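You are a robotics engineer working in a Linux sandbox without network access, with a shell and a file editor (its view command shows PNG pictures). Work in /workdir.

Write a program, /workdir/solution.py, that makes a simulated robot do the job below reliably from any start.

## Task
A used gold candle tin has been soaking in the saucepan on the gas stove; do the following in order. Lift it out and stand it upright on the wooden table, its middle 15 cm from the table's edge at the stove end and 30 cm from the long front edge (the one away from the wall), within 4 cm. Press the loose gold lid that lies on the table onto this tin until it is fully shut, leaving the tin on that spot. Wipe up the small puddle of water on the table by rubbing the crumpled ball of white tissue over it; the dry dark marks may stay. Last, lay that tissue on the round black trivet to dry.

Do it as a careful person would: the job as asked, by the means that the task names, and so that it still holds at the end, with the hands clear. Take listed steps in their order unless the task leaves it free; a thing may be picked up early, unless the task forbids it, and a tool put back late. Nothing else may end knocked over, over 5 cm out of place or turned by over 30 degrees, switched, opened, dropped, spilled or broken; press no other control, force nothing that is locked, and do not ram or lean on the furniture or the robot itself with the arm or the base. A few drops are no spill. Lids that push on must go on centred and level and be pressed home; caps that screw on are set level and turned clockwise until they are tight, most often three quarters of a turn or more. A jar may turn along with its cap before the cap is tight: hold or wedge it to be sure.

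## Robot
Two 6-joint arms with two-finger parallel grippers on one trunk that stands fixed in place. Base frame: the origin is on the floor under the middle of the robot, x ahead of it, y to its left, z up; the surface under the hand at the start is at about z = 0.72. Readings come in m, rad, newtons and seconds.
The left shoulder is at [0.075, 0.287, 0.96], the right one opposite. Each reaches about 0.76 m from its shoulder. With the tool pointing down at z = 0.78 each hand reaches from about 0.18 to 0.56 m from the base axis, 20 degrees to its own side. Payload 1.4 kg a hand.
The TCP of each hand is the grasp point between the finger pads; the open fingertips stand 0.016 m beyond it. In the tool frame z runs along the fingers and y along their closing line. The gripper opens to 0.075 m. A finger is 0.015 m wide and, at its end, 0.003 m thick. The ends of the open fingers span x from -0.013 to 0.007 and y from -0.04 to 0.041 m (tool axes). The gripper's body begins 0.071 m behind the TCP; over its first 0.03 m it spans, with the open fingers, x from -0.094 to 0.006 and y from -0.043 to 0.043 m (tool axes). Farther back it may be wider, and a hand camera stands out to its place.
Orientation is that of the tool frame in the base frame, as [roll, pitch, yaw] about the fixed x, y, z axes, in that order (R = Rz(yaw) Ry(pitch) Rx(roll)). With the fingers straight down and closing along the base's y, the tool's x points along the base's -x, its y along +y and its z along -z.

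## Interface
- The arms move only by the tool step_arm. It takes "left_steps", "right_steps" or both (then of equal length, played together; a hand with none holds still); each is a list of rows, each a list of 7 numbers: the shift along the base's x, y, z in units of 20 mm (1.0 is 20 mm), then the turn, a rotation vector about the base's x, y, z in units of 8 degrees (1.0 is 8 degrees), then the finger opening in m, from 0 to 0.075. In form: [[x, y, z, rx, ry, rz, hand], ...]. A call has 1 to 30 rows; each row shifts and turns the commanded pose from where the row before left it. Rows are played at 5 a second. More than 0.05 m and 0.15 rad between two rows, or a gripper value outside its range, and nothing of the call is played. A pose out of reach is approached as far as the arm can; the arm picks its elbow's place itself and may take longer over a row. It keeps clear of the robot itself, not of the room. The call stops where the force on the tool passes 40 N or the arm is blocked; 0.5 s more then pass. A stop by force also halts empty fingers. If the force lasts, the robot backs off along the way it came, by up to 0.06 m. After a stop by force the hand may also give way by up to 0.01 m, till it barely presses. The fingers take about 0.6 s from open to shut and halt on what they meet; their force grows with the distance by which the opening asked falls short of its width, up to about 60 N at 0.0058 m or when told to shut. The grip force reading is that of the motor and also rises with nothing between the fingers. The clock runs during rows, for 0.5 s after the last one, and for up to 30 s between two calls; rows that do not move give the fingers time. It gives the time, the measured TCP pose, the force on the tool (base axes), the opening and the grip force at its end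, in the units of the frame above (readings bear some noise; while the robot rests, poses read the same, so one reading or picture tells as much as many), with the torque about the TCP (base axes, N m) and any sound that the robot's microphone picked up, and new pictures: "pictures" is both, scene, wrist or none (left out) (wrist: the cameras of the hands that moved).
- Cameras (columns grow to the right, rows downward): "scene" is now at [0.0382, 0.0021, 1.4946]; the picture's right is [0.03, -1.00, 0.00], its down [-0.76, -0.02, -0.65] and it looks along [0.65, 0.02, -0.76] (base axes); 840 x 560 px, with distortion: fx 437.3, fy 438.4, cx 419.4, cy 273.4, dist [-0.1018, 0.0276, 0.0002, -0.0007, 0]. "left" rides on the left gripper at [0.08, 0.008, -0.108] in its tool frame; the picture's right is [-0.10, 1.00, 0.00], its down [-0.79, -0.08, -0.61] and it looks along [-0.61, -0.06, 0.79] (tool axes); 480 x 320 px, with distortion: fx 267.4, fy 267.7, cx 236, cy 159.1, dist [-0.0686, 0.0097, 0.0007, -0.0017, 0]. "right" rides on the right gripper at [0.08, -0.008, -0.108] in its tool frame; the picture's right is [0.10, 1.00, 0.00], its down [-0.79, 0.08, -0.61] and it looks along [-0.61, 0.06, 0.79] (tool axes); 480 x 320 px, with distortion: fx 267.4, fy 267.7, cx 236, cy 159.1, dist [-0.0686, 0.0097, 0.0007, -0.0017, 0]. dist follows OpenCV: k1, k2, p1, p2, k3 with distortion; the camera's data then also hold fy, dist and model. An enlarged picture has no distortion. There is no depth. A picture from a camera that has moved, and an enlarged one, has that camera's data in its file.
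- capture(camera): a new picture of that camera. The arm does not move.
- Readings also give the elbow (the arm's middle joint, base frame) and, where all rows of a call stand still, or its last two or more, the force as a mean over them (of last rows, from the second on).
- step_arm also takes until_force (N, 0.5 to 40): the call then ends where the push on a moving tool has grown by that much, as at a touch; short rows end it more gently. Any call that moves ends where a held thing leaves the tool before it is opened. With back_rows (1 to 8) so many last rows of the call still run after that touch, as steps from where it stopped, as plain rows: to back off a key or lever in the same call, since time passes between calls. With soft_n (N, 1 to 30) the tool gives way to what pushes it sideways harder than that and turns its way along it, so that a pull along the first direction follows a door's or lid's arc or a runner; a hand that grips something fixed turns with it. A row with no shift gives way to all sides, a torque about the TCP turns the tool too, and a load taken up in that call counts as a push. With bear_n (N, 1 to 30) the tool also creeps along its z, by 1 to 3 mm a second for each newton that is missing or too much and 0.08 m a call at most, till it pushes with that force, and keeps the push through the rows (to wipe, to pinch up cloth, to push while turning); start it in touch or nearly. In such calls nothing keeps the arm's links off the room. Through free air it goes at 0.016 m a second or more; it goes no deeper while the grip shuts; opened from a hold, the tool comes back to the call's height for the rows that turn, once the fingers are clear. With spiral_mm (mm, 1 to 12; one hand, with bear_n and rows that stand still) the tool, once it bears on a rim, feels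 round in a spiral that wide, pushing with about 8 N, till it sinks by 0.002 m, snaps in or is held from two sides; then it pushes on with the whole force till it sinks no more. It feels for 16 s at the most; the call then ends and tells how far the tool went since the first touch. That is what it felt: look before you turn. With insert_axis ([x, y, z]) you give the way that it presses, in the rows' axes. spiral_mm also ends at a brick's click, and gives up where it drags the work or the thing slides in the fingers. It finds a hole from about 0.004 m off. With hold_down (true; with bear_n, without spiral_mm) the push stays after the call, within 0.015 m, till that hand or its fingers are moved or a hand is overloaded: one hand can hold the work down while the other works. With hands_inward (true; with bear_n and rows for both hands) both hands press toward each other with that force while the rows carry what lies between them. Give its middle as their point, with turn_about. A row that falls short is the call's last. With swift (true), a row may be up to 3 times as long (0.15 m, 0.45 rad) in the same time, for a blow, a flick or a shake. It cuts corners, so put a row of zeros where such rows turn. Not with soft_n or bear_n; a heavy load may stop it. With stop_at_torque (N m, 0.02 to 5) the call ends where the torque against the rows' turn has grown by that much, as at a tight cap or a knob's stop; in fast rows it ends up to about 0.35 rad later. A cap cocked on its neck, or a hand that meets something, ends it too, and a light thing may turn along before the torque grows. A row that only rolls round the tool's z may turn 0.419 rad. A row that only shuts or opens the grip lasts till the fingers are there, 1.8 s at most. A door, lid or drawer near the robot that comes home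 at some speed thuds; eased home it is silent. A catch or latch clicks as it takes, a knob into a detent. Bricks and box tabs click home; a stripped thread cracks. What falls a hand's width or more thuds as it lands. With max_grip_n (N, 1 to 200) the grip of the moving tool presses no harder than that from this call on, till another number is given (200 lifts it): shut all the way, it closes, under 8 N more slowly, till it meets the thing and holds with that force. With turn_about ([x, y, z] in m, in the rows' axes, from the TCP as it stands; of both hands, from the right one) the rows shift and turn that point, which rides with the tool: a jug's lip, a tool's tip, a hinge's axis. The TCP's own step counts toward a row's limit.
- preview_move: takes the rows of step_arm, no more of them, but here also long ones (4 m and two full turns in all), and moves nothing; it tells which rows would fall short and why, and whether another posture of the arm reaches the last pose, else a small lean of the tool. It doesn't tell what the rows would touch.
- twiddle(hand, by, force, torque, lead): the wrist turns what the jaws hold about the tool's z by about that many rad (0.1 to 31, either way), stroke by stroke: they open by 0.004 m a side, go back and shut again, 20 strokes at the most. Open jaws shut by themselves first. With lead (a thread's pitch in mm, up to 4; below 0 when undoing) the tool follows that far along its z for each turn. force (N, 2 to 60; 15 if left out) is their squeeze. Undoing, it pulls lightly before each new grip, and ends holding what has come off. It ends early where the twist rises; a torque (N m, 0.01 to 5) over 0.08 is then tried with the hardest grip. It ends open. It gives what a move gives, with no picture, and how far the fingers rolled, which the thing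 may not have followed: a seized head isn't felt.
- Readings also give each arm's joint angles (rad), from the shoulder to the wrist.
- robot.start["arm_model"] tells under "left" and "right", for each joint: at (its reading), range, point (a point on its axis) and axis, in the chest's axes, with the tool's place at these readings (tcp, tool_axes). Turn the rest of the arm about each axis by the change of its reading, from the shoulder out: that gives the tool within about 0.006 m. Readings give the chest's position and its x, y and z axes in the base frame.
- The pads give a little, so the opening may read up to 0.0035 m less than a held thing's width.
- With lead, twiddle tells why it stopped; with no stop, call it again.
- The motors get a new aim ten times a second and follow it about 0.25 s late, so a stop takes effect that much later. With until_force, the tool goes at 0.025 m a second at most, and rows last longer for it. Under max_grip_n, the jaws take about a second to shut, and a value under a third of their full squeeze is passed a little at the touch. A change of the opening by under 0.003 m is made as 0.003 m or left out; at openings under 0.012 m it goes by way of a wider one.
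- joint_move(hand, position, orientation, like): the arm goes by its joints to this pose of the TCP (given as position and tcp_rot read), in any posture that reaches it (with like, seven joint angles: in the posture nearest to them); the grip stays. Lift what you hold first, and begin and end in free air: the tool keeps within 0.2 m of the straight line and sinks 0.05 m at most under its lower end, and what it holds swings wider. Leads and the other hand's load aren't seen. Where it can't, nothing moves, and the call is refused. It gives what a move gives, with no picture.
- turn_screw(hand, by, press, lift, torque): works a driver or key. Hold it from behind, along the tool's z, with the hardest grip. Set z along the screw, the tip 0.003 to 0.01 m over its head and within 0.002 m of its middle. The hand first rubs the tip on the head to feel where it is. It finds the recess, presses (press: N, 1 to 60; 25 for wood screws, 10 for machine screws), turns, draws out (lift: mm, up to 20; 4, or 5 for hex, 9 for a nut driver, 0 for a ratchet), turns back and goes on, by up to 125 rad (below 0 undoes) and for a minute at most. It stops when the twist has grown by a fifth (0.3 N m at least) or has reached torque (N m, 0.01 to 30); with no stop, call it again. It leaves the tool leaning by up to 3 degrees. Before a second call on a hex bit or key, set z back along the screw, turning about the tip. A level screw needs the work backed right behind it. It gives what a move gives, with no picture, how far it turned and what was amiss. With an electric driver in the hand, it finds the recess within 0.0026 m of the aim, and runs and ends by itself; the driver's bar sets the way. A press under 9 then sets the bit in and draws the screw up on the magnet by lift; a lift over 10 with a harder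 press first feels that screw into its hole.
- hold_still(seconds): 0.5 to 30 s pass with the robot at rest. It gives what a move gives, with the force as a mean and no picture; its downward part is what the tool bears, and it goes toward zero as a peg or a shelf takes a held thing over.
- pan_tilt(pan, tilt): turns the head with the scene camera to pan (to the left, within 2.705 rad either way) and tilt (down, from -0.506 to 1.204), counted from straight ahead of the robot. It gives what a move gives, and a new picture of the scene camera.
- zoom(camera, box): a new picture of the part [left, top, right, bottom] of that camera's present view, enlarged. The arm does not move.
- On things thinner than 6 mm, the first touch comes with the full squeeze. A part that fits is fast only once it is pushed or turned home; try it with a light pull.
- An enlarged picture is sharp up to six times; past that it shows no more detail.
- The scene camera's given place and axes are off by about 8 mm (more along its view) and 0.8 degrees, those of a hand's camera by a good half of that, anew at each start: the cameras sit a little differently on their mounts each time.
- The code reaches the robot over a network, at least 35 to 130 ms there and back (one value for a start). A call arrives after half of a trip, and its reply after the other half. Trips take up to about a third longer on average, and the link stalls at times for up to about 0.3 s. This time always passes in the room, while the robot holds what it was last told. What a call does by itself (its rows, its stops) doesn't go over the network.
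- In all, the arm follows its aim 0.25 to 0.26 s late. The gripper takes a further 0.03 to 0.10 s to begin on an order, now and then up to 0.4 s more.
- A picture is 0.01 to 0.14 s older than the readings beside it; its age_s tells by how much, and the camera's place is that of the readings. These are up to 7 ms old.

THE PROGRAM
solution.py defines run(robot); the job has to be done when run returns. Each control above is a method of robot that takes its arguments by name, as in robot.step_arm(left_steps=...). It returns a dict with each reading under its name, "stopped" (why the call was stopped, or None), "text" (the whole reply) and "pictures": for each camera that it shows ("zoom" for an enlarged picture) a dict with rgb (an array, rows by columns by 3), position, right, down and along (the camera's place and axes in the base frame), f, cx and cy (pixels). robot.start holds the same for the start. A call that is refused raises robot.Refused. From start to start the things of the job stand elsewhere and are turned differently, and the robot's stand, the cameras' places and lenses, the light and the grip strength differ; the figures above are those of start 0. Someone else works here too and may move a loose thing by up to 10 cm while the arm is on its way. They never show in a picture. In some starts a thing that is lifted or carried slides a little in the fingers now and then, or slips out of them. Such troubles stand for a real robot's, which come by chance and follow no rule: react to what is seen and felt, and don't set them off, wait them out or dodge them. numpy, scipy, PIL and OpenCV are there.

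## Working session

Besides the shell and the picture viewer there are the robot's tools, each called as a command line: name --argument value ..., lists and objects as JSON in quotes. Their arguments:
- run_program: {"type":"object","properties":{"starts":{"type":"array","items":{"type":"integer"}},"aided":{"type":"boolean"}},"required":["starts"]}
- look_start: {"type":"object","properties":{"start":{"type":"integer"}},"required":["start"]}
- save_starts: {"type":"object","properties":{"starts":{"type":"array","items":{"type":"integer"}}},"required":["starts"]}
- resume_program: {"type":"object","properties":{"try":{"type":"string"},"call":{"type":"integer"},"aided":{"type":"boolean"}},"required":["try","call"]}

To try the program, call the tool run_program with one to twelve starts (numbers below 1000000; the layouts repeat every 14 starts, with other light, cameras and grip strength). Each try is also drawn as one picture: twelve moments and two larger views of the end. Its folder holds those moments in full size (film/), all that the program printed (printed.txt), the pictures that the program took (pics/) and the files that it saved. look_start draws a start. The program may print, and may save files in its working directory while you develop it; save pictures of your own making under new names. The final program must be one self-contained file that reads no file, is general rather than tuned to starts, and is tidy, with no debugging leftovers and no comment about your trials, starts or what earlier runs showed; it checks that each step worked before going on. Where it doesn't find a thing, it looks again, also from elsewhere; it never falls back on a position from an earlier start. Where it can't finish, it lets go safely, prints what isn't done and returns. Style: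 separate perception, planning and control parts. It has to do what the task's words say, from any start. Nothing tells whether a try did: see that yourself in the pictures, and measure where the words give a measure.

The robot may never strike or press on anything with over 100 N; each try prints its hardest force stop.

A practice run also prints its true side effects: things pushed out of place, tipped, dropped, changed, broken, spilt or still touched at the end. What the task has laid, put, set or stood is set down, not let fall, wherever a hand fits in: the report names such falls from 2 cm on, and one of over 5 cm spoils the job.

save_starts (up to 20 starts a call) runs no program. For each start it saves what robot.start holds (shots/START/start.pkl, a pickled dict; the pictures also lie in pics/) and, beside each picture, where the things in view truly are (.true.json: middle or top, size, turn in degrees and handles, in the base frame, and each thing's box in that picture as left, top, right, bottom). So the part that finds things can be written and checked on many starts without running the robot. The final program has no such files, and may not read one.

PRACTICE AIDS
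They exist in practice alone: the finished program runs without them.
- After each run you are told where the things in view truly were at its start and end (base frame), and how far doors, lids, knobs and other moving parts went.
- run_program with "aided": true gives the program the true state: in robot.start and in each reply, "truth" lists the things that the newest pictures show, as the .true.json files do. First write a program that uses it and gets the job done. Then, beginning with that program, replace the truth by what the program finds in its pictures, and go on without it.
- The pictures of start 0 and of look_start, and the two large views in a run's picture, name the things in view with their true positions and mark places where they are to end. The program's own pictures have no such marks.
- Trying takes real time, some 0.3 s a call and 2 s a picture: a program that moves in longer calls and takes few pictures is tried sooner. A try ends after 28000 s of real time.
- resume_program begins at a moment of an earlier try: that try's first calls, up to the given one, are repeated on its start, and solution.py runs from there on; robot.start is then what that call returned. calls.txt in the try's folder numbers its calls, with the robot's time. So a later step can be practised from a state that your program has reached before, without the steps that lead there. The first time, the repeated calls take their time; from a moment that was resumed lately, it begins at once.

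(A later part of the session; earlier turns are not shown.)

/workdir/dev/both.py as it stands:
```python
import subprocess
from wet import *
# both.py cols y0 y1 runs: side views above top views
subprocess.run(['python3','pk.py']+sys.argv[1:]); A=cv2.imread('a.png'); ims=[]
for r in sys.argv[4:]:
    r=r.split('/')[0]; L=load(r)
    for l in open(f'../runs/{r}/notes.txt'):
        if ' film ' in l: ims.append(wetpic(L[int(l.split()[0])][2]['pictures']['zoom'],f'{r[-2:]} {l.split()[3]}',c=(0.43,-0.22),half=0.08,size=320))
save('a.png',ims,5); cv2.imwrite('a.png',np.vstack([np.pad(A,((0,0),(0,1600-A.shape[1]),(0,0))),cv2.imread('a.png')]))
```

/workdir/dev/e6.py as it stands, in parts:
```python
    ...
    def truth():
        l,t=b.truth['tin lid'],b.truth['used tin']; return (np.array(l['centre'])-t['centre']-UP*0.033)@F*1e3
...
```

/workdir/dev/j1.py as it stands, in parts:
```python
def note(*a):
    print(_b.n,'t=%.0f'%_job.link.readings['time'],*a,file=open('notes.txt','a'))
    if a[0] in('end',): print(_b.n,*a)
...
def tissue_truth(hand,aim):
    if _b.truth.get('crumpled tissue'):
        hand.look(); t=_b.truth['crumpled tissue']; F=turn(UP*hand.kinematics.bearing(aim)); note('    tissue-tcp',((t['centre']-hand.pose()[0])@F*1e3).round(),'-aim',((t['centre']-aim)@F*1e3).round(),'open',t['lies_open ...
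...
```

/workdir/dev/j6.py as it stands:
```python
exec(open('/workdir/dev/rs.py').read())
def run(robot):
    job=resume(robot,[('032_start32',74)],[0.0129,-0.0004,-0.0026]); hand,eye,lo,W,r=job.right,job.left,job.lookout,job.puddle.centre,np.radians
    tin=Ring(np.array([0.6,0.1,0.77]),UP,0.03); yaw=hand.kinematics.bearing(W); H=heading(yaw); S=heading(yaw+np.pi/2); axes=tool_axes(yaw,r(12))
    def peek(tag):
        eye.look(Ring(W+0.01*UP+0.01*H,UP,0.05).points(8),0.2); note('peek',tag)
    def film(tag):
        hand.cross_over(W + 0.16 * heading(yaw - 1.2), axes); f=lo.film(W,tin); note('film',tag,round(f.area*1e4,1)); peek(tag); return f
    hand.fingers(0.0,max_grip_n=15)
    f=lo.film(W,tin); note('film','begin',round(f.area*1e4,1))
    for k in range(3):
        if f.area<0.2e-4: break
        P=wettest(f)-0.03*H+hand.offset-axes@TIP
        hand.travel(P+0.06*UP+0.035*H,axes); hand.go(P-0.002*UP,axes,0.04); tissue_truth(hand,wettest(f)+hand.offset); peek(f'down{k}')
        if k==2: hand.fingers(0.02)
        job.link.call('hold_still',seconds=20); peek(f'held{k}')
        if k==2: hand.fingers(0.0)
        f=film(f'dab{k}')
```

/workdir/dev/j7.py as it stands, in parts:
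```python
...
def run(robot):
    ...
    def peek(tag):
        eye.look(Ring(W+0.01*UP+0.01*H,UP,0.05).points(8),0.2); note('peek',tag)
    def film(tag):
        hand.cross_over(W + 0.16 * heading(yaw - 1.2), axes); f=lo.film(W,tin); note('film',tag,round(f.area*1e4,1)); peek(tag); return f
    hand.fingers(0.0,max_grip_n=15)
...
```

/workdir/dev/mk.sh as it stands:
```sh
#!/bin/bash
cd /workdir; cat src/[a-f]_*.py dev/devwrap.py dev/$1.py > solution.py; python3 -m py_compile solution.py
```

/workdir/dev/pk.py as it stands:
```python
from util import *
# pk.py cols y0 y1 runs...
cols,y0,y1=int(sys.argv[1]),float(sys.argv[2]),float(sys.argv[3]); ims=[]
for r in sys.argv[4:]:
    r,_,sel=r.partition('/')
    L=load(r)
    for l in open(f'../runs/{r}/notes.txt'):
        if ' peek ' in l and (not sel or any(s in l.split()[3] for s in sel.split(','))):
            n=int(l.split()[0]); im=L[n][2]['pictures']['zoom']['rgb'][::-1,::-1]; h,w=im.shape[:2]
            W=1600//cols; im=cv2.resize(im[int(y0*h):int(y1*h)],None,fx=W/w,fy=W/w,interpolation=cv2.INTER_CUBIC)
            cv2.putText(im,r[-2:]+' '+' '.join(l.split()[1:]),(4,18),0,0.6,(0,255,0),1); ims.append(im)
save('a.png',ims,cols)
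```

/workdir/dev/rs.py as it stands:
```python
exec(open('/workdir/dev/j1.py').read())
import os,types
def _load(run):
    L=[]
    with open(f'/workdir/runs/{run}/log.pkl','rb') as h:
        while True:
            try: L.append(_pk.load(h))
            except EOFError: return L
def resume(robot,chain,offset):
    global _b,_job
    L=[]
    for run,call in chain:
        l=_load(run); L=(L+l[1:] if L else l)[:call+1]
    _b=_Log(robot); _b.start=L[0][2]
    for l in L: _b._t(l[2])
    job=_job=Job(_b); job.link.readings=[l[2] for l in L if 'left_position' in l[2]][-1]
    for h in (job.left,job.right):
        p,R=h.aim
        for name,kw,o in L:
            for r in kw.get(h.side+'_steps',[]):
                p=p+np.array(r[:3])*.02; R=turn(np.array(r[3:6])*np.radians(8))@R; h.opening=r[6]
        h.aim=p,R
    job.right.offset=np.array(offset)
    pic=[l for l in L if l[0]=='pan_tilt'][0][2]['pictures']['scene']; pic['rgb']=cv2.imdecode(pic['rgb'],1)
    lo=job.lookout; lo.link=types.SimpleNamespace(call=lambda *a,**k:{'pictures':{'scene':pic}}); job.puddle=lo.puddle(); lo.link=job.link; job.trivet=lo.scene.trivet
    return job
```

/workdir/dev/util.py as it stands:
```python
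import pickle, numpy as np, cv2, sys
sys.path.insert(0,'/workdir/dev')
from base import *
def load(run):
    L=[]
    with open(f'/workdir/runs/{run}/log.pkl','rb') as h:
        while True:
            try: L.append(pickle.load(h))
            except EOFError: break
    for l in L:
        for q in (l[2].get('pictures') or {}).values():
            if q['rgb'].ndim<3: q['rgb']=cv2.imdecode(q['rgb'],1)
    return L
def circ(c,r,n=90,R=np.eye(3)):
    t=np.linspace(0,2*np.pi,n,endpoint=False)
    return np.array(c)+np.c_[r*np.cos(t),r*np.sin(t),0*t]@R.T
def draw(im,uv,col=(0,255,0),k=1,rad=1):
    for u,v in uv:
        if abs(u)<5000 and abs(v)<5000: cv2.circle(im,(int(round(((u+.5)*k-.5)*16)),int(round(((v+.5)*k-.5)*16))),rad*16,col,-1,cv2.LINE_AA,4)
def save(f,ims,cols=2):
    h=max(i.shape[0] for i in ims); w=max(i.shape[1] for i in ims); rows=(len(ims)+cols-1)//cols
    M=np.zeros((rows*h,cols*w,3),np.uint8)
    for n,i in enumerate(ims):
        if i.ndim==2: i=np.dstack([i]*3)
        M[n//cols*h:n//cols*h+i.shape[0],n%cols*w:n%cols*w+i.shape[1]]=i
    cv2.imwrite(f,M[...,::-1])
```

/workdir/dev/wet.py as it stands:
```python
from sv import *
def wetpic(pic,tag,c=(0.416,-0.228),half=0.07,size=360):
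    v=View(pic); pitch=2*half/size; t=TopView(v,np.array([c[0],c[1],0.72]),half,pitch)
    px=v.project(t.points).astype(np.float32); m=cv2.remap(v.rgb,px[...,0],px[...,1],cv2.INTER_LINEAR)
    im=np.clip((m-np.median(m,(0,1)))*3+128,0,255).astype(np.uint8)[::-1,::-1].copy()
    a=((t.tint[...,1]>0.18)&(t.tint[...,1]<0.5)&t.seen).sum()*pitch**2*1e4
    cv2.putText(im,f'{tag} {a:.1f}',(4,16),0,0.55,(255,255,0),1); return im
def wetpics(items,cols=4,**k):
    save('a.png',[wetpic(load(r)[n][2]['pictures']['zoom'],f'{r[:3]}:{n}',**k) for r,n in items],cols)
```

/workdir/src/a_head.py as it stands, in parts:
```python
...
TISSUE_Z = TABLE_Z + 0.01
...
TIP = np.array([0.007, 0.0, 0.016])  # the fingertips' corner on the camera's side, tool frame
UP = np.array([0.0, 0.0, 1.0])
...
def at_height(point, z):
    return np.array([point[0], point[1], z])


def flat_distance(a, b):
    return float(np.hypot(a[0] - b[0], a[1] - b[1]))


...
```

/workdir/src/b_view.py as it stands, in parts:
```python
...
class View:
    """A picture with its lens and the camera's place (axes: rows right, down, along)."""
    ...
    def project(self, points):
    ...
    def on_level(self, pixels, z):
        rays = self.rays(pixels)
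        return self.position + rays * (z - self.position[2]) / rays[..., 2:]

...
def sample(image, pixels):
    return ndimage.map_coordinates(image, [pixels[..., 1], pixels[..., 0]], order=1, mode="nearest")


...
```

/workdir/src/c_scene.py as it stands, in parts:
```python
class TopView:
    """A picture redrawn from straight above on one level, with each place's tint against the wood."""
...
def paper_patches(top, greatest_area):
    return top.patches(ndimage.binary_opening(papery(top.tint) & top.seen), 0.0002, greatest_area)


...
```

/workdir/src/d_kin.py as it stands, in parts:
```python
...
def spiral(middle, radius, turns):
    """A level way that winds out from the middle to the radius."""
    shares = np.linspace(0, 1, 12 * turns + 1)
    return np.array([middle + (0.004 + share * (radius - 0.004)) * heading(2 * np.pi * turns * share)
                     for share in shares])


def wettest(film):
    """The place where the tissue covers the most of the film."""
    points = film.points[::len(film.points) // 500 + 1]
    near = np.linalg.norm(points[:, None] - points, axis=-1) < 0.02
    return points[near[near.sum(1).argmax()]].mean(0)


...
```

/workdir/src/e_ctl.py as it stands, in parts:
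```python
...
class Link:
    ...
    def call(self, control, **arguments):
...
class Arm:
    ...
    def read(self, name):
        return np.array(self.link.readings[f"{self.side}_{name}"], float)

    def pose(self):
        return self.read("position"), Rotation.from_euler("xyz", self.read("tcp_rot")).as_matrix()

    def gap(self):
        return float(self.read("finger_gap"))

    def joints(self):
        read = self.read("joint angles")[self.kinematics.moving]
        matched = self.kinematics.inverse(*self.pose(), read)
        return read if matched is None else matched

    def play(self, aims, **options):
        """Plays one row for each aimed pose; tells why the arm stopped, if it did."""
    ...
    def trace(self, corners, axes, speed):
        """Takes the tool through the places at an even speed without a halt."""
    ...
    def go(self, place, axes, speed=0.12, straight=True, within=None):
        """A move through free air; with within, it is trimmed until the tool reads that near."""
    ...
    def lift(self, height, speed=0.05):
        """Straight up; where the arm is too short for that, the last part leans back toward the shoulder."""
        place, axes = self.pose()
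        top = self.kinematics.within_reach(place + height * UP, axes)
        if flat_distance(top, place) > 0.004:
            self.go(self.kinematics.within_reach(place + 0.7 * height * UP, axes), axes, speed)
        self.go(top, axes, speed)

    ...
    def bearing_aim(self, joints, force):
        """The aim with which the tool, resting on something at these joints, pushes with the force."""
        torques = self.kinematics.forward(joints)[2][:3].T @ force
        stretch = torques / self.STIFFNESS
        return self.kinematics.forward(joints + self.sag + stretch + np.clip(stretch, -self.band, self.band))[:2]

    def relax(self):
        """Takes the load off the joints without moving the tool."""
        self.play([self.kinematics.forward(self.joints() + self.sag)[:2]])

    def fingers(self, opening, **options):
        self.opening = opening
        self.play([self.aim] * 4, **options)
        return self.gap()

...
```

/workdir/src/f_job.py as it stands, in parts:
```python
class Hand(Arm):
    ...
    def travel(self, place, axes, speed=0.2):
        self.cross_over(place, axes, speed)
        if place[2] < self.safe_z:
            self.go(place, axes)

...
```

View /workdir/dev/a.png

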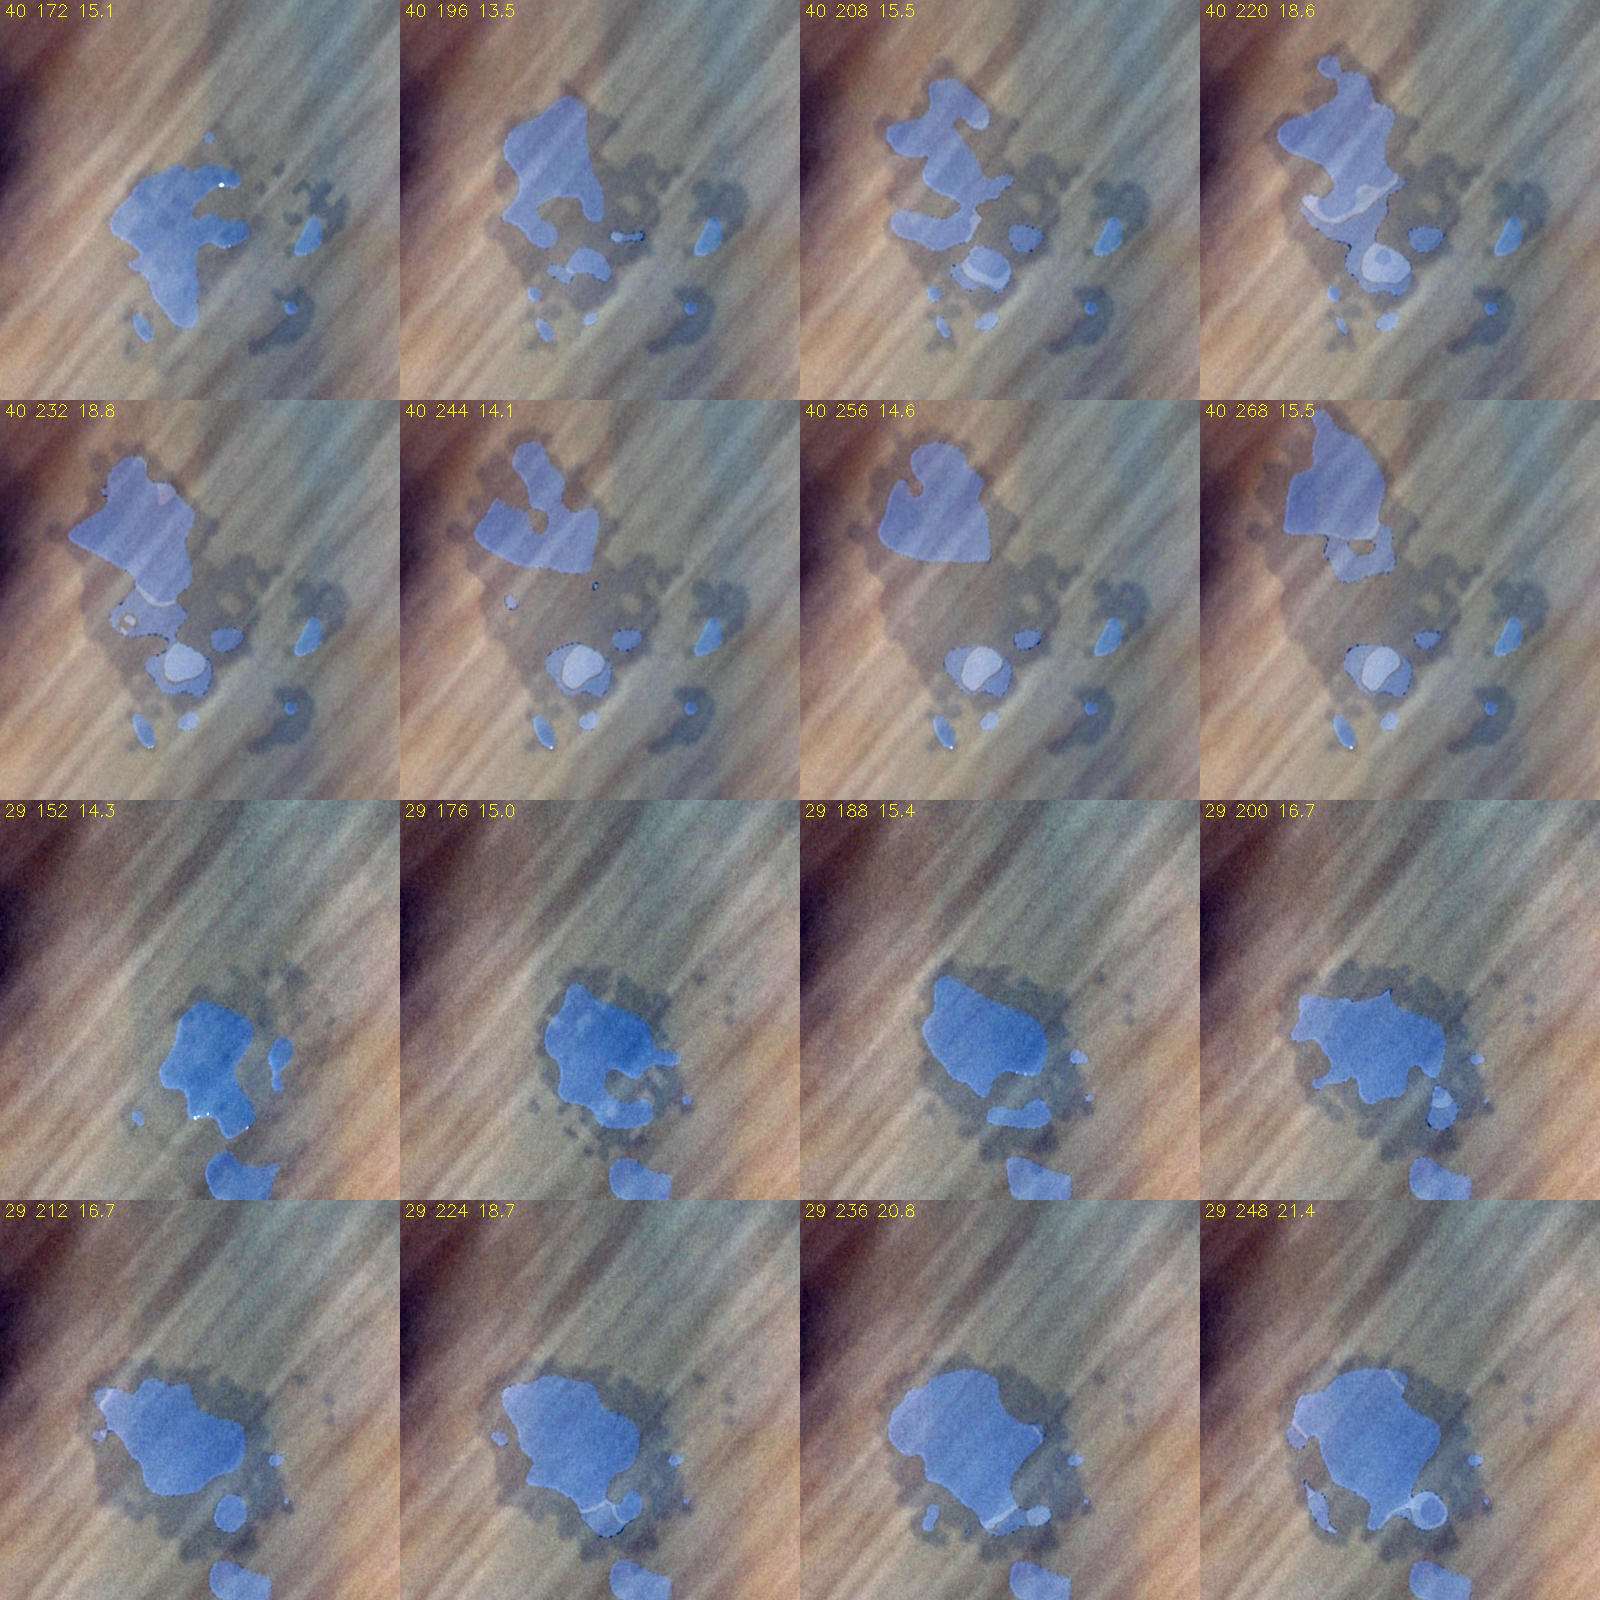

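```bash
cd /workdir/dev && cat > t11.py <<'EOF'
from util import *
exec(''.join(open('/workdir/src/'+f).read() for f in ['a_head.py','b_view.py','c_scene.py']))
for r in ['028_start37','028_start36','028_start40','028_start29']:
    L=load(r); ns=[int(l.split()[0]) for l in open(f'../runs/{r}/notes.txt') if ' tissue [' in l]
    for n in (ns[0],ns[-1]):
        m=max(k for k in range(n) if L[k][0]=='pan_tilt')
        z=View(L[n][2]['pictures']['zoom']); c=z.on_level(z.size/2,TISSUE_Z)
        top=TopView(z,c,0.16,0.001); q=min(paper_patches(top,0.007),key=lambda q:flat_distance(q.centre,c))
        v=View(L[m][2]['pictures']['scene']); g=v.rgb.mean(-1); ref=np.median(sample(g,v.project(np.array([[x,y,.72] for x in np.linspace(.33,.36,9) for y in np.linspace(-.3,-.15,9)]))))
        print(r,n,(np.percentile(sample(g,v.project(q.points)),[50,75,90])/ref).round(2),ref.round())
EOF
python3 t11.py; cd /workdir; python3 - <<'EOF'
s=open('dev/j6.py').read()
i=s.index("    for k in range(3):")
s=s[:i]+'''    C=wettest(f)+hand.offset
    P=C-0.03*H-axes@TIP
    hand.travel(P+0.06*UP+0.035*H,axes); hand.go(P,axes,0.04); hand.fingers(0.03); hand.lift(0.06); peek('free')
    for k in range(2): job.link.call('hold_still',seconds=25); peek(f'free{k}')
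    hand.fingers(0.012); T=np.array(_b.truth['crumpled tissue']['centre']); note('T',T-C)
    for d in ((0,0),(0.012,0),(-0.012,0)):
        hand.go(at_height(T,0.75)+d[0]*H-axes@[0,0,0.016],axes,0.05); hand.go(at_height(T,0.722)+d[0]*H-axes@[0,0,0.016],axes,0.02)
        hand.play([hand.bearing_aim(hand.joints(),-6*UP)]*25); peek(f'press{d}'); note('z',hand.pose()[0]); hand.relax(); hand.lift(0.03)
    hand.fingers(0.06); T=np.array(_b.truth['crumpled tissue']['centre'])
    hand.go(at_height(T,0.75)-0.015*H-axes@TIP,axes,0.05); hand.go(at_height(T,0.72)-0.015*H-axes@TIP,axes,0.03); hand.fingers(0.0); note('gap',hand.gap())
    film('after')
'''
open('dev/j7.py','w').write(s)
EOF
dev/mk.sh j7
```

```text
028_start37 122 [1.51 1.66 1.75] 128.0
028_start37 327 [1.22 1.33 1.44] 128.0
028_start36 131 [1.51 1.63 1.72] 132.0
028_start36 281 [1.12 1.27 1.38] 132.0
028_start40 135 [1.48 1.6  1.69] 134.0
028_start40 285 [1.09 1.16 1.25] 134.0
028_start29 114 [1.45 1.56 1.61] 156.0
028_start29 269 [1.12 1.19 1.23] 156.0
```

resume_program --try "032_start32" --call 74 --aided true

```text
start 32: the program ran to its end; ended at 268 s after 39 calls; force stops 0; side effects: tissue wad is still touched; picture: runs/035_start32/film.png
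truly, at the start (base frame, m): used tin middle [0.389, 0.233, 0.775], turned -45.0 degrees; table middle top [0.601, -0.177, 0.72], turned -45.0 degrees; crumpled tissue middle [0.658, -0.157, 0.729], its own corners [[0.613, -0.15, 0.726], [0.663, -0.19, 0.72], [0.699, -0.158, 0.72], [0.656, -0.124, 0.721]], 61% lying open; trivet top [0.6, -0.442, 0.738], turned -18.0 degrees; saucepan middle [0.431, 0.176, 0.785], turned -57.0 degrees; gas knob middle [0.272, 0.213, 0.644], turned to -0.0 degrees (shut 0.0, open -120.0); tin lid middle [0.58, -0.042, 0.726], turned -45.0 degrees
truly, at the end (base frame, m): table middle top [0.601, -0.177, 0.72], turned -45.0 degrees; crumpled tissue middle [0.511, -0.356, 0.831], its own corners [[0.489, -0.359, 0.833], [0.514, -0.364, 0.828], [0.529, -0.35, 0.822], [0.509, -0.354, 0.831]], 11% lying open; trivet top [0.6, -0.442, 0.738], turned -18.0 degrees; trivet middle [0.6, -0.442, 0.729], turned -18.0 degrees; tin lid middle [0.58, -0.042, 0.726], turned -45.0 degrees; gas knob middle [0.272, 0.213, 0.644], turned to -0.0 degrees (shut 0.0, open -120.0); saucepan middle [0.431, 0.176, 0.785], turned -57.0 degrees; lighter middle [0.69, -0.062, 0.726], turned -15.0 degrees; scale power button middle [0.842, -0.195, 0.744], slid to -0.0 (shut 0.0, open 0.001); pen cap middle [0.623, 0.198, 0.724], turned -108.0 degrees; scale tare button middle [0.855, -0.206, 0.744], slid to -0.0 (shut 0.0, open 0.001); candle tin middle [0.701, 0.035, 0.738], turned -43.0 degrees; tin lid middle [0.701, 0.035, 0.751], turned -43.0 degrees; candle tin middle [0.704, 0.103, 0.747], turned -51.0 degrees; tin lid middle [0.704, 0.103, 0.769], turned -51.0 degrees; thermometer power button middle [0.793, -0.651, 0.738], slid to -0.0 (shut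 0.0, open 0.001)
truly, parts that move: gas knob turns from 0 (shut) to -120 (open) degrees: -0 at the start, -0 to -0 on the way, -0 at the end; scale power button slides from 0 (shut) to 1 (open) mm: -0 at the start, -0 to -0 on the way, -0 at the end; scale tare button slides from 0 (shut) to 1 (open) mm: -0 at the start, -0 to -0 on the way, -0 at the end; thermometer power button slides from 0 (shut) to 1 (open) mm: -0 at the start, -0 to -0 on the way, -0 at the end
```

```bash
cd /workdir/dev; cat ../runs/035_start32/notes.txt; python3 both.py 3 0.0 0.6 035_start32
```

```text
2 t=151 film begin 13.2
8 t=162 peek free
10 t=188 peek free0
12 t=213 peek free1
13 t=216 T [0.003  0.0012 0.0106]
17 t=226 peek press(0, 0)
17 t=226 z [ 0.4353 -0.2027  0.7351]
23 t=238 peek press(0.012, 0)
23 t=238 z [ 0.4468 -0.1991  0.735 ]
29 t=251 peek press(-0.012, 0)
29 t=251 z [ 0.4233 -0.2052  0.7349]
35 t=264 gap 0.003
38 t=268 film after 11.9
39 t=268 peek after
```

View /workdir/dev/a.png

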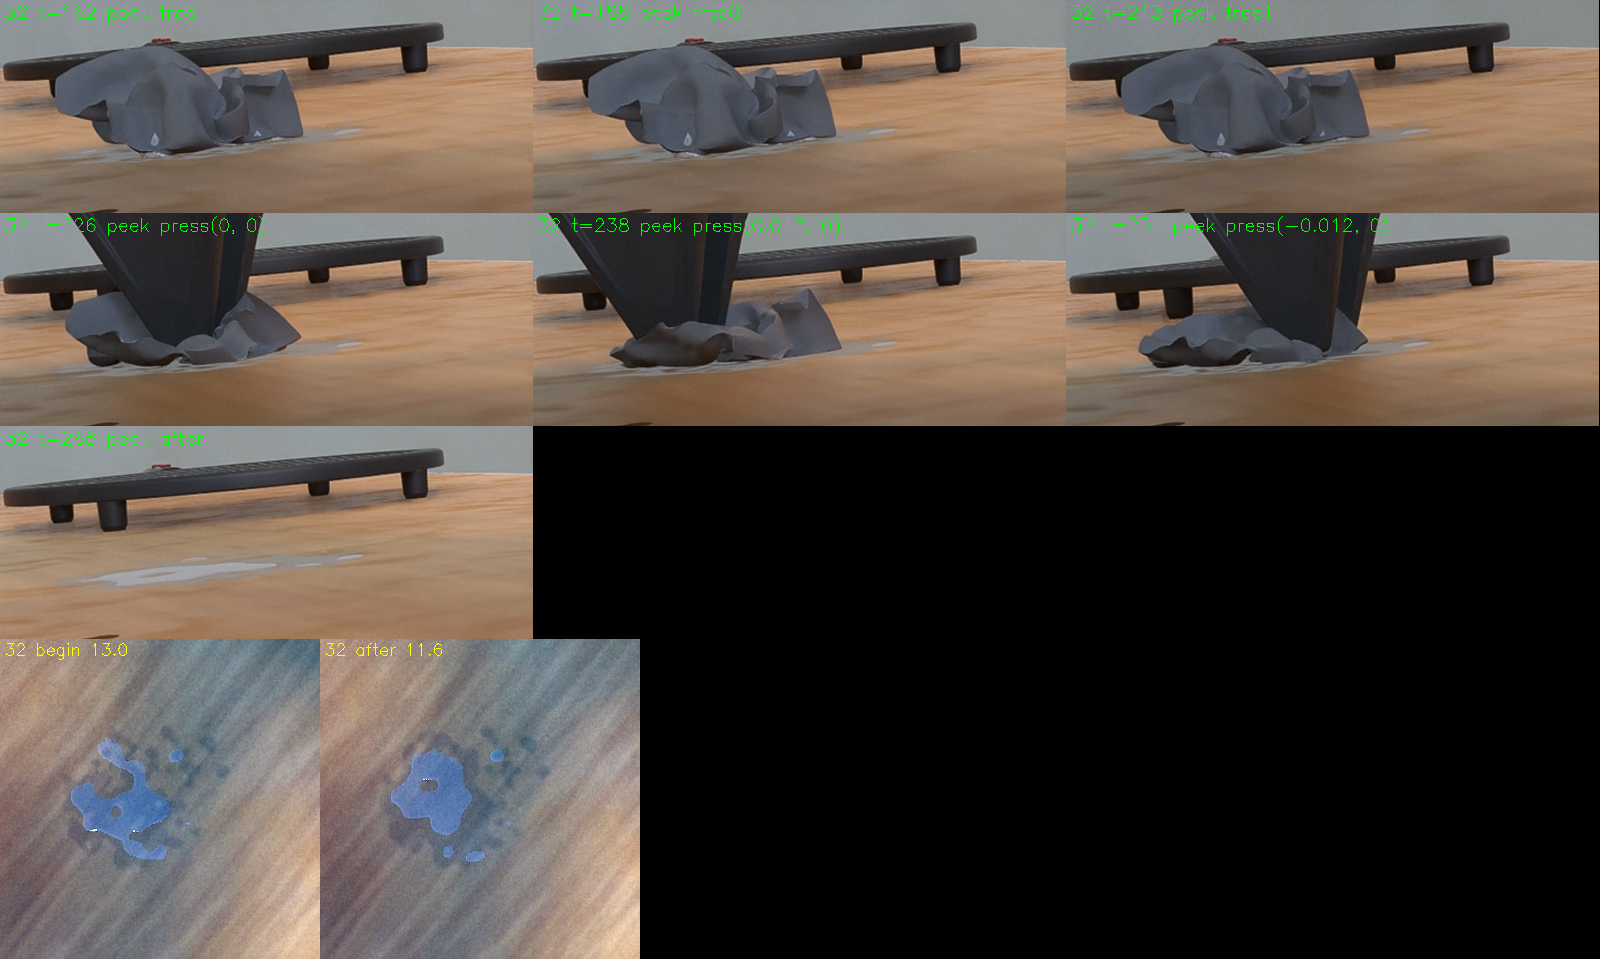

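```bash
cd /workdir; python3 - <<'EOF'
s=open('dev/j6.py').read()
i=s.index("    for k in range(3):")
s=s[:i]+'''    for k,(rad,turns,v) in enumerate(((0.055,4,0.05),(0.06,4,0.12))):
        if f.area<0.1e-4: break
        C=wettest(f)+hand.offset; P=C-0.03*H-axes@TIP; M=W+hand.offset-0.02*H-axes@TIP
        hand.travel(P+0.06*UP+0.035*H,axes); hand.go(P,axes,0.04)
        hand.trace(spiral(M,rad,turns)+0.001*UP,axes,v); tissue_truth(hand,W+hand.offset); peek(f'end{k}')
        f=film(f'smear{k}')
'''
open('dev/j7.py','w').write(s)
EOF
dev/mk.sh j7; sed -i 's/half=0.08,size=320/half=0.11,size=533/; s/save(.a.png.,ims,5)/save("a.png",ims,3)/; s/,cv2.imread(.a.png.)\]))/,np.pad(cv2.imread("a.png"),((0,0),(0,1),(0,0)))]))/' dev/both.py
```

```text
(no output)
```

resume_program --try "032_start32" --call 74 --aided true

```text
start 32: the program ran to its end; ended at 200 s after 25 calls; force stops 0; side effects: tissue wad is still touched; picture: runs/036_start32/film.png
truly, at the start (base frame, m): used tin middle [0.389, 0.233, 0.775], turned -45.0 degrees; table middle top [0.601, -0.177, 0.72], turned -45.0 degrees; crumpled tissue middle [0.658, -0.157, 0.729], its own corners [[0.613, -0.15, 0.726], [0.663, -0.19, 0.72], [0.699, -0.158, 0.72], [0.656, -0.124, 0.721]], 61% lying open; trivet top [0.6, -0.442, 0.738], turned -18.0 degrees; saucepan middle [0.431, 0.176, 0.785], turned -57.0 degrees; gas knob middle [0.272, 0.213, 0.644], turned to -0.0 degrees (shut 0.0, open -120.0); tin lid middle [0.58, -0.042, 0.726], turned -45.0 degrees
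truly, at the end (base frame, m): table middle top [0.601, -0.177, 0.72], turned -45.0 degrees; crumpled tissue middle [0.509, -0.357, 0.802], its own corners [[0.507, -0.356, 0.84], [0.491, -0.36, 0.784], [0.507, -0.355, 0.771], [0.526, -0.348, 0.814]], 10% lying open; trivet top [0.6, -0.442, 0.738], turned -18.0 degrees; trivet middle [0.6, -0.442, 0.729], turned -18.0 degrees; tin lid middle [0.58, -0.042, 0.726], turned -45.0 degrees; gas knob middle [0.272, 0.213, 0.644], turned to -0.0 degrees (shut 0.0, open -120.0); saucepan middle [0.431, 0.176, 0.785], turned -57.0 degrees; lighter middle [0.69, -0.062, 0.726], turned -15.0 degrees; scale power button middle [0.842, -0.195, 0.744], slid to -0.0 (shut 0.0, open 0.001); pen cap middle [0.623, 0.198, 0.724], turned -108.0 degrees; scale tare button middle [0.855, -0.206, 0.744], slid to -0.0 (shut 0.0, open 0.001); candle tin middle [0.701, 0.035, 0.738], turned -43.0 degrees; tin lid middle [0.701, 0.035, 0.751], turned -43.0 degrees; candle tin middle [0.704, 0.103, 0.747], turned -51.0 degrees; thermometer power button middle [0.793, -0.651, 0.738], slid to -0.0 (shut 0.0, open 0.001); tin lid middle [0.704, 0.103, 0.769], turned -51.0 degrees
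truly, parts that move: gas knob turns from 0 (shut) to -120 (open) degrees: -0 at the start, -0 to -0 on the way, -0 at the end; scale power button slides from 0 (shut) to 1 (open) mm: -0 at the start, -0 to -0 on the way, -0 at the end; scale tare button slides from 0 (shut) to 1 (open) mm: -0 at the start, -0 to -0 on the way, -0 at the end; thermometer power button slides from 0 (shut) to 1 (open) mm: -0 at the start, -0 to -0 on the way, -0 at the end
```

```bash
cd /workdir/dev; cat ../runs/036_start32/notes.txt; python3 both.py 2 0.0 0.6 036_start32
```

```text
2 t=151 film begin 13.2
9 t=175     tissue-tcp [-16.   8.  -8.] -aim [20. -4. 13.] open 0.21 z 0.7377 0.0015
10 t=175 peek end0
13 t=180 film smear0 15.9
14 t=180 peek smear0
20 t=195     tissue-tcp [-11.  -2. -10.] -aim [ 30. -14.   9.] open 0.26 z 0.7359 0.0015
21 t=195 peek end1
24 t=199 film smear1 23.8
25 t=199 peek smear1
```

View /workdir/dev/a.png

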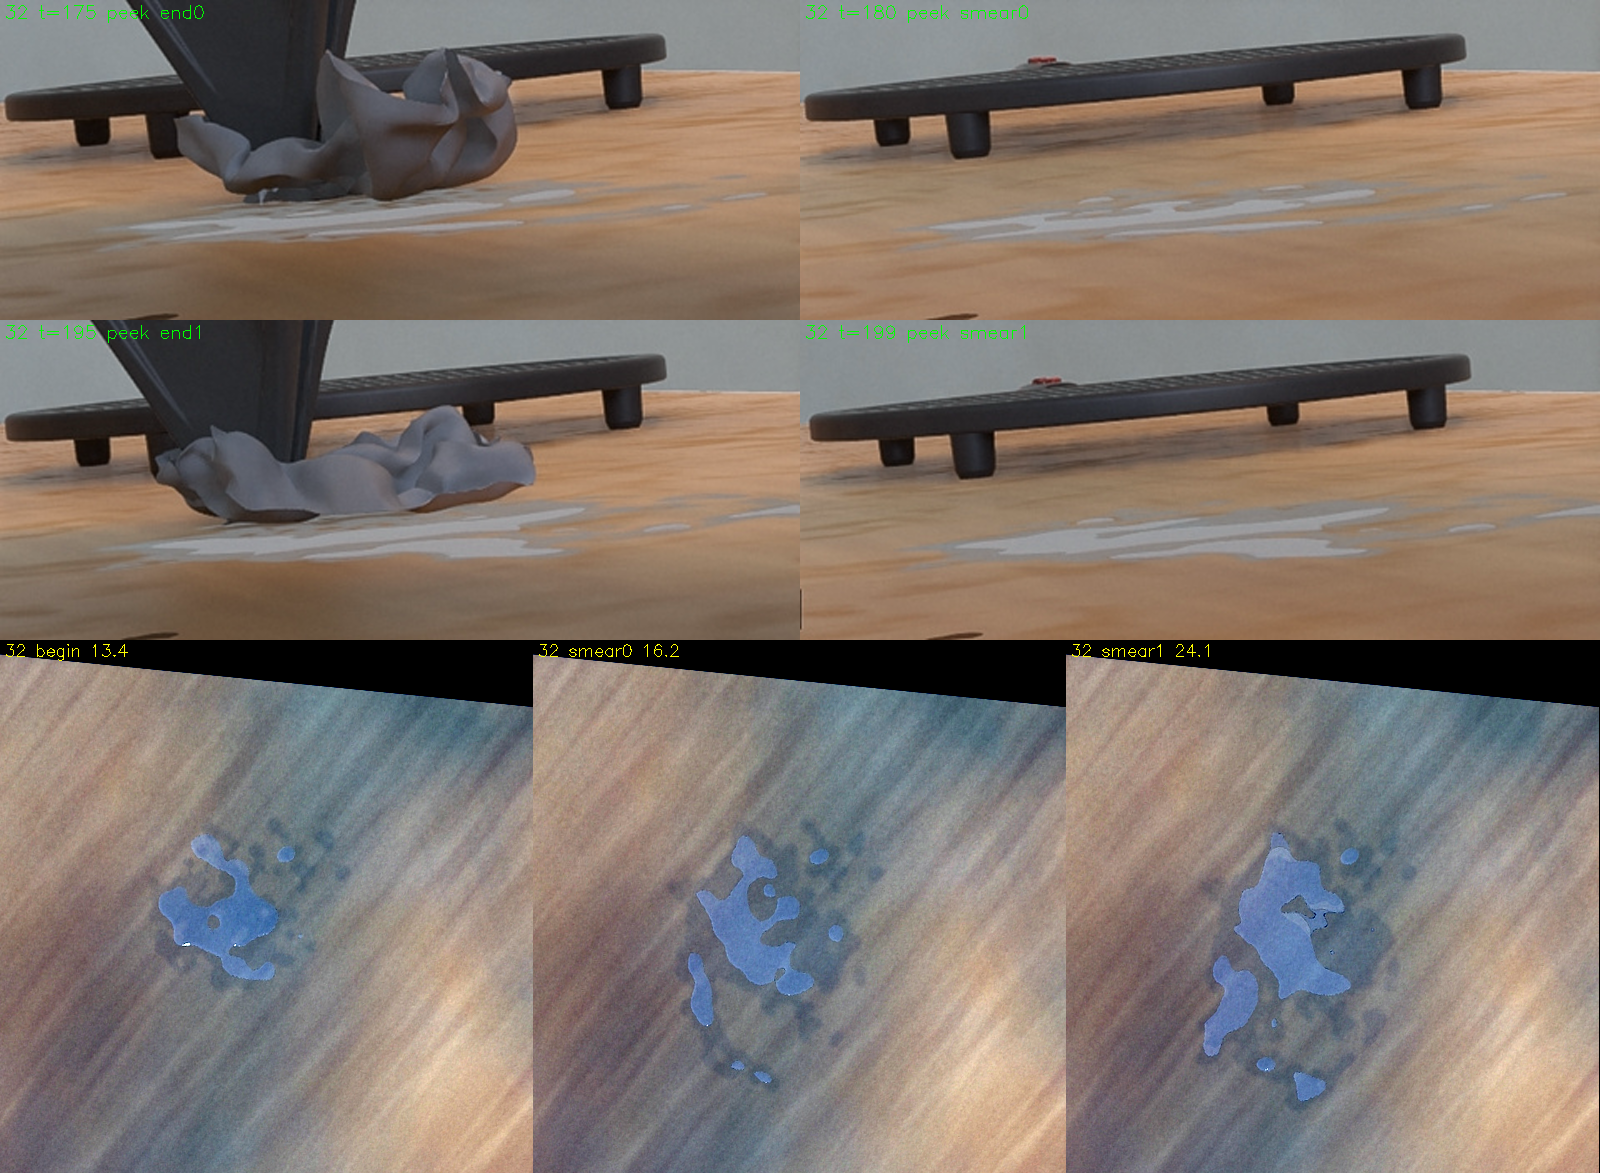

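```bash
cd /workdir; python3 - <<'EOF'
s=open('dev/j6.py').read()
i=s.index("    for k in range(3):")
s=s[:i].replace("lo.film(W,tin)","lo.film(W-0.04*H,tin)")+'''    C=wettest(f)+hand.offset; P=C-0.025*H-axes@TIP
    hand.travel(P+0.06*UP+0.035*H,axes); hand.go(P+0.002*UP,axes,0.04); job.link.call('hold_still',seconds=5)
    hand.trace([P-0.11*H+0.001*UP],axes,0.007); tissue_truth(hand,W+hand.offset)
    f=film('drag0')
    C=wettest(f)+hand.offset; P=C-0.025*H-axes@TIP; note('second',(C-W)@H,(C-W)@S)
    hand.travel(P+0.06*UP+0.035*H,axes); hand.go(P+0.002*UP,axes,0.04); job.link.call('hold_still',seconds=5)
    hand.trace([P-0.03*H-0.06*S+0.001*UP],axes,0.004); tissue_truth(hand,W+hand.offset)
    f=film('drag1')
'''
open('dev/j7.py','w').write(s)
EOF
dev/mk.sh j7; sed -i 's/c=(0.43,-0.22)/c=(0.385,-0.23)/' dev/both.py
```

```text
(no output)
```

resume_program --try "032_start32" --call 74 --aided true

```text
start 32: the program ran to its end; ended at 222 s after 26 calls; force stops 0; side effects: tissue wad is still touched; picture: runs/037_start32/film.png
truly, at the start (base frame, m): used tin middle [0.389, 0.233, 0.775], turned -45.0 degrees; table middle top [0.601, -0.177, 0.72], turned -45.0 degrees; crumpled tissue middle [0.658, -0.157, 0.729], its own corners [[0.613, -0.15, 0.726], [0.663, -0.19, 0.72], [0.699, -0.158, 0.72], [0.656, -0.124, 0.721]], 61% lying open; trivet top [0.6, -0.442, 0.738], turned -18.0 degrees; saucepan middle [0.431, 0.176, 0.785], turned -57.0 degrees; gas knob middle [0.272, 0.213, 0.644], turned to -0.0 degrees (shut 0.0, open -120.0); tin lid middle [0.58, -0.042, 0.726], turned -45.0 degrees
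truly, at the end (base frame, m): table middle top [0.601, -0.177, 0.72], turned -45.0 degrees; crumpled tissue middle [0.508, -0.354, 0.798], its own corners [[0.504, -0.356, 0.839], [0.493, -0.357, 0.777], [0.509, -0.354, 0.771], [0.527, -0.33, 0.801]], 15% lying open; trivet top [0.6, -0.442, 0.738], turned -18.0 degrees; trivet middle [0.6, -0.442, 0.729], turned -18.0 degrees; tin lid middle [0.58, -0.042, 0.726], turned -45.0 degrees; gas knob middle [0.272, 0.213, 0.644], turned to -0.0 degrees (shut 0.0, open -120.0); saucepan middle [0.431, 0.176, 0.785], turned -57.0 degrees; lighter middle [0.69, -0.062, 0.726], turned -15.0 degrees; scale power button middle [0.842, -0.195, 0.744], slid to -0.0 (shut 0.0, open 0.001); pen cap middle [0.623, 0.198, 0.724], turned -108.0 degrees; scale tare button middle [0.855, -0.206, 0.744], slid to -0.0 (shut 0.0, open 0.001); candle tin middle [0.701, 0.035, 0.738], turned -43.0 degrees; tin lid middle [0.701, 0.035, 0.751], turned -43.0 degrees; candle tin middle [0.704, 0.103, 0.747], turned -51.0 degrees; tin lid middle [0.704, 0.103, 0.769], turned -51.0 degrees; thermometer power button middle [0.793, -0.651, 0.738], slid to -0.0 (shut 0.0, open 0.001)
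truly, parts that move: gas knob turns from 0 (shut) to -120 (open) degrees: -0 at the start, -0 to -0 on the way, -0 at the end; scale power button slides from 0 (shut) to 1 (open) mm: -0 at the start, -0 to -0 on the way, -0 at the end; scale tare button slides from 0 (shut) to 1 (open) mm: -0 at the start, -0 to -0 on the way, -0 at the end; thermometer power button slides from 0 (shut) to 1 (open) mm: -0 at the start, -0 to -0 on the way, -0 at the end
```

```bash
cd /workdir/dev; cat ../runs/037_start32/notes.txt; python3 both.py 2 0.0 0.6 037_start32
```

```text
2 t=151 film begin 13.3
10 t=181     tissue-tcp [ 37.  -2. -13.] -aim [-76.  19.  11.] open 0.33 z 0.741 0.0015
13 t=186 film drag0 13.9
14 t=186 peek drag0
14 t=186 second -0.03238773092371048 0.009234957694176187
22 t=217     tissue-tcp [ 26.  22. -12.] -aim [-72. -26.  10.] open 0.32 z 0.7388 0.0015
25 t=221 film drag1 8.1
26 t=221 peek drag1
```

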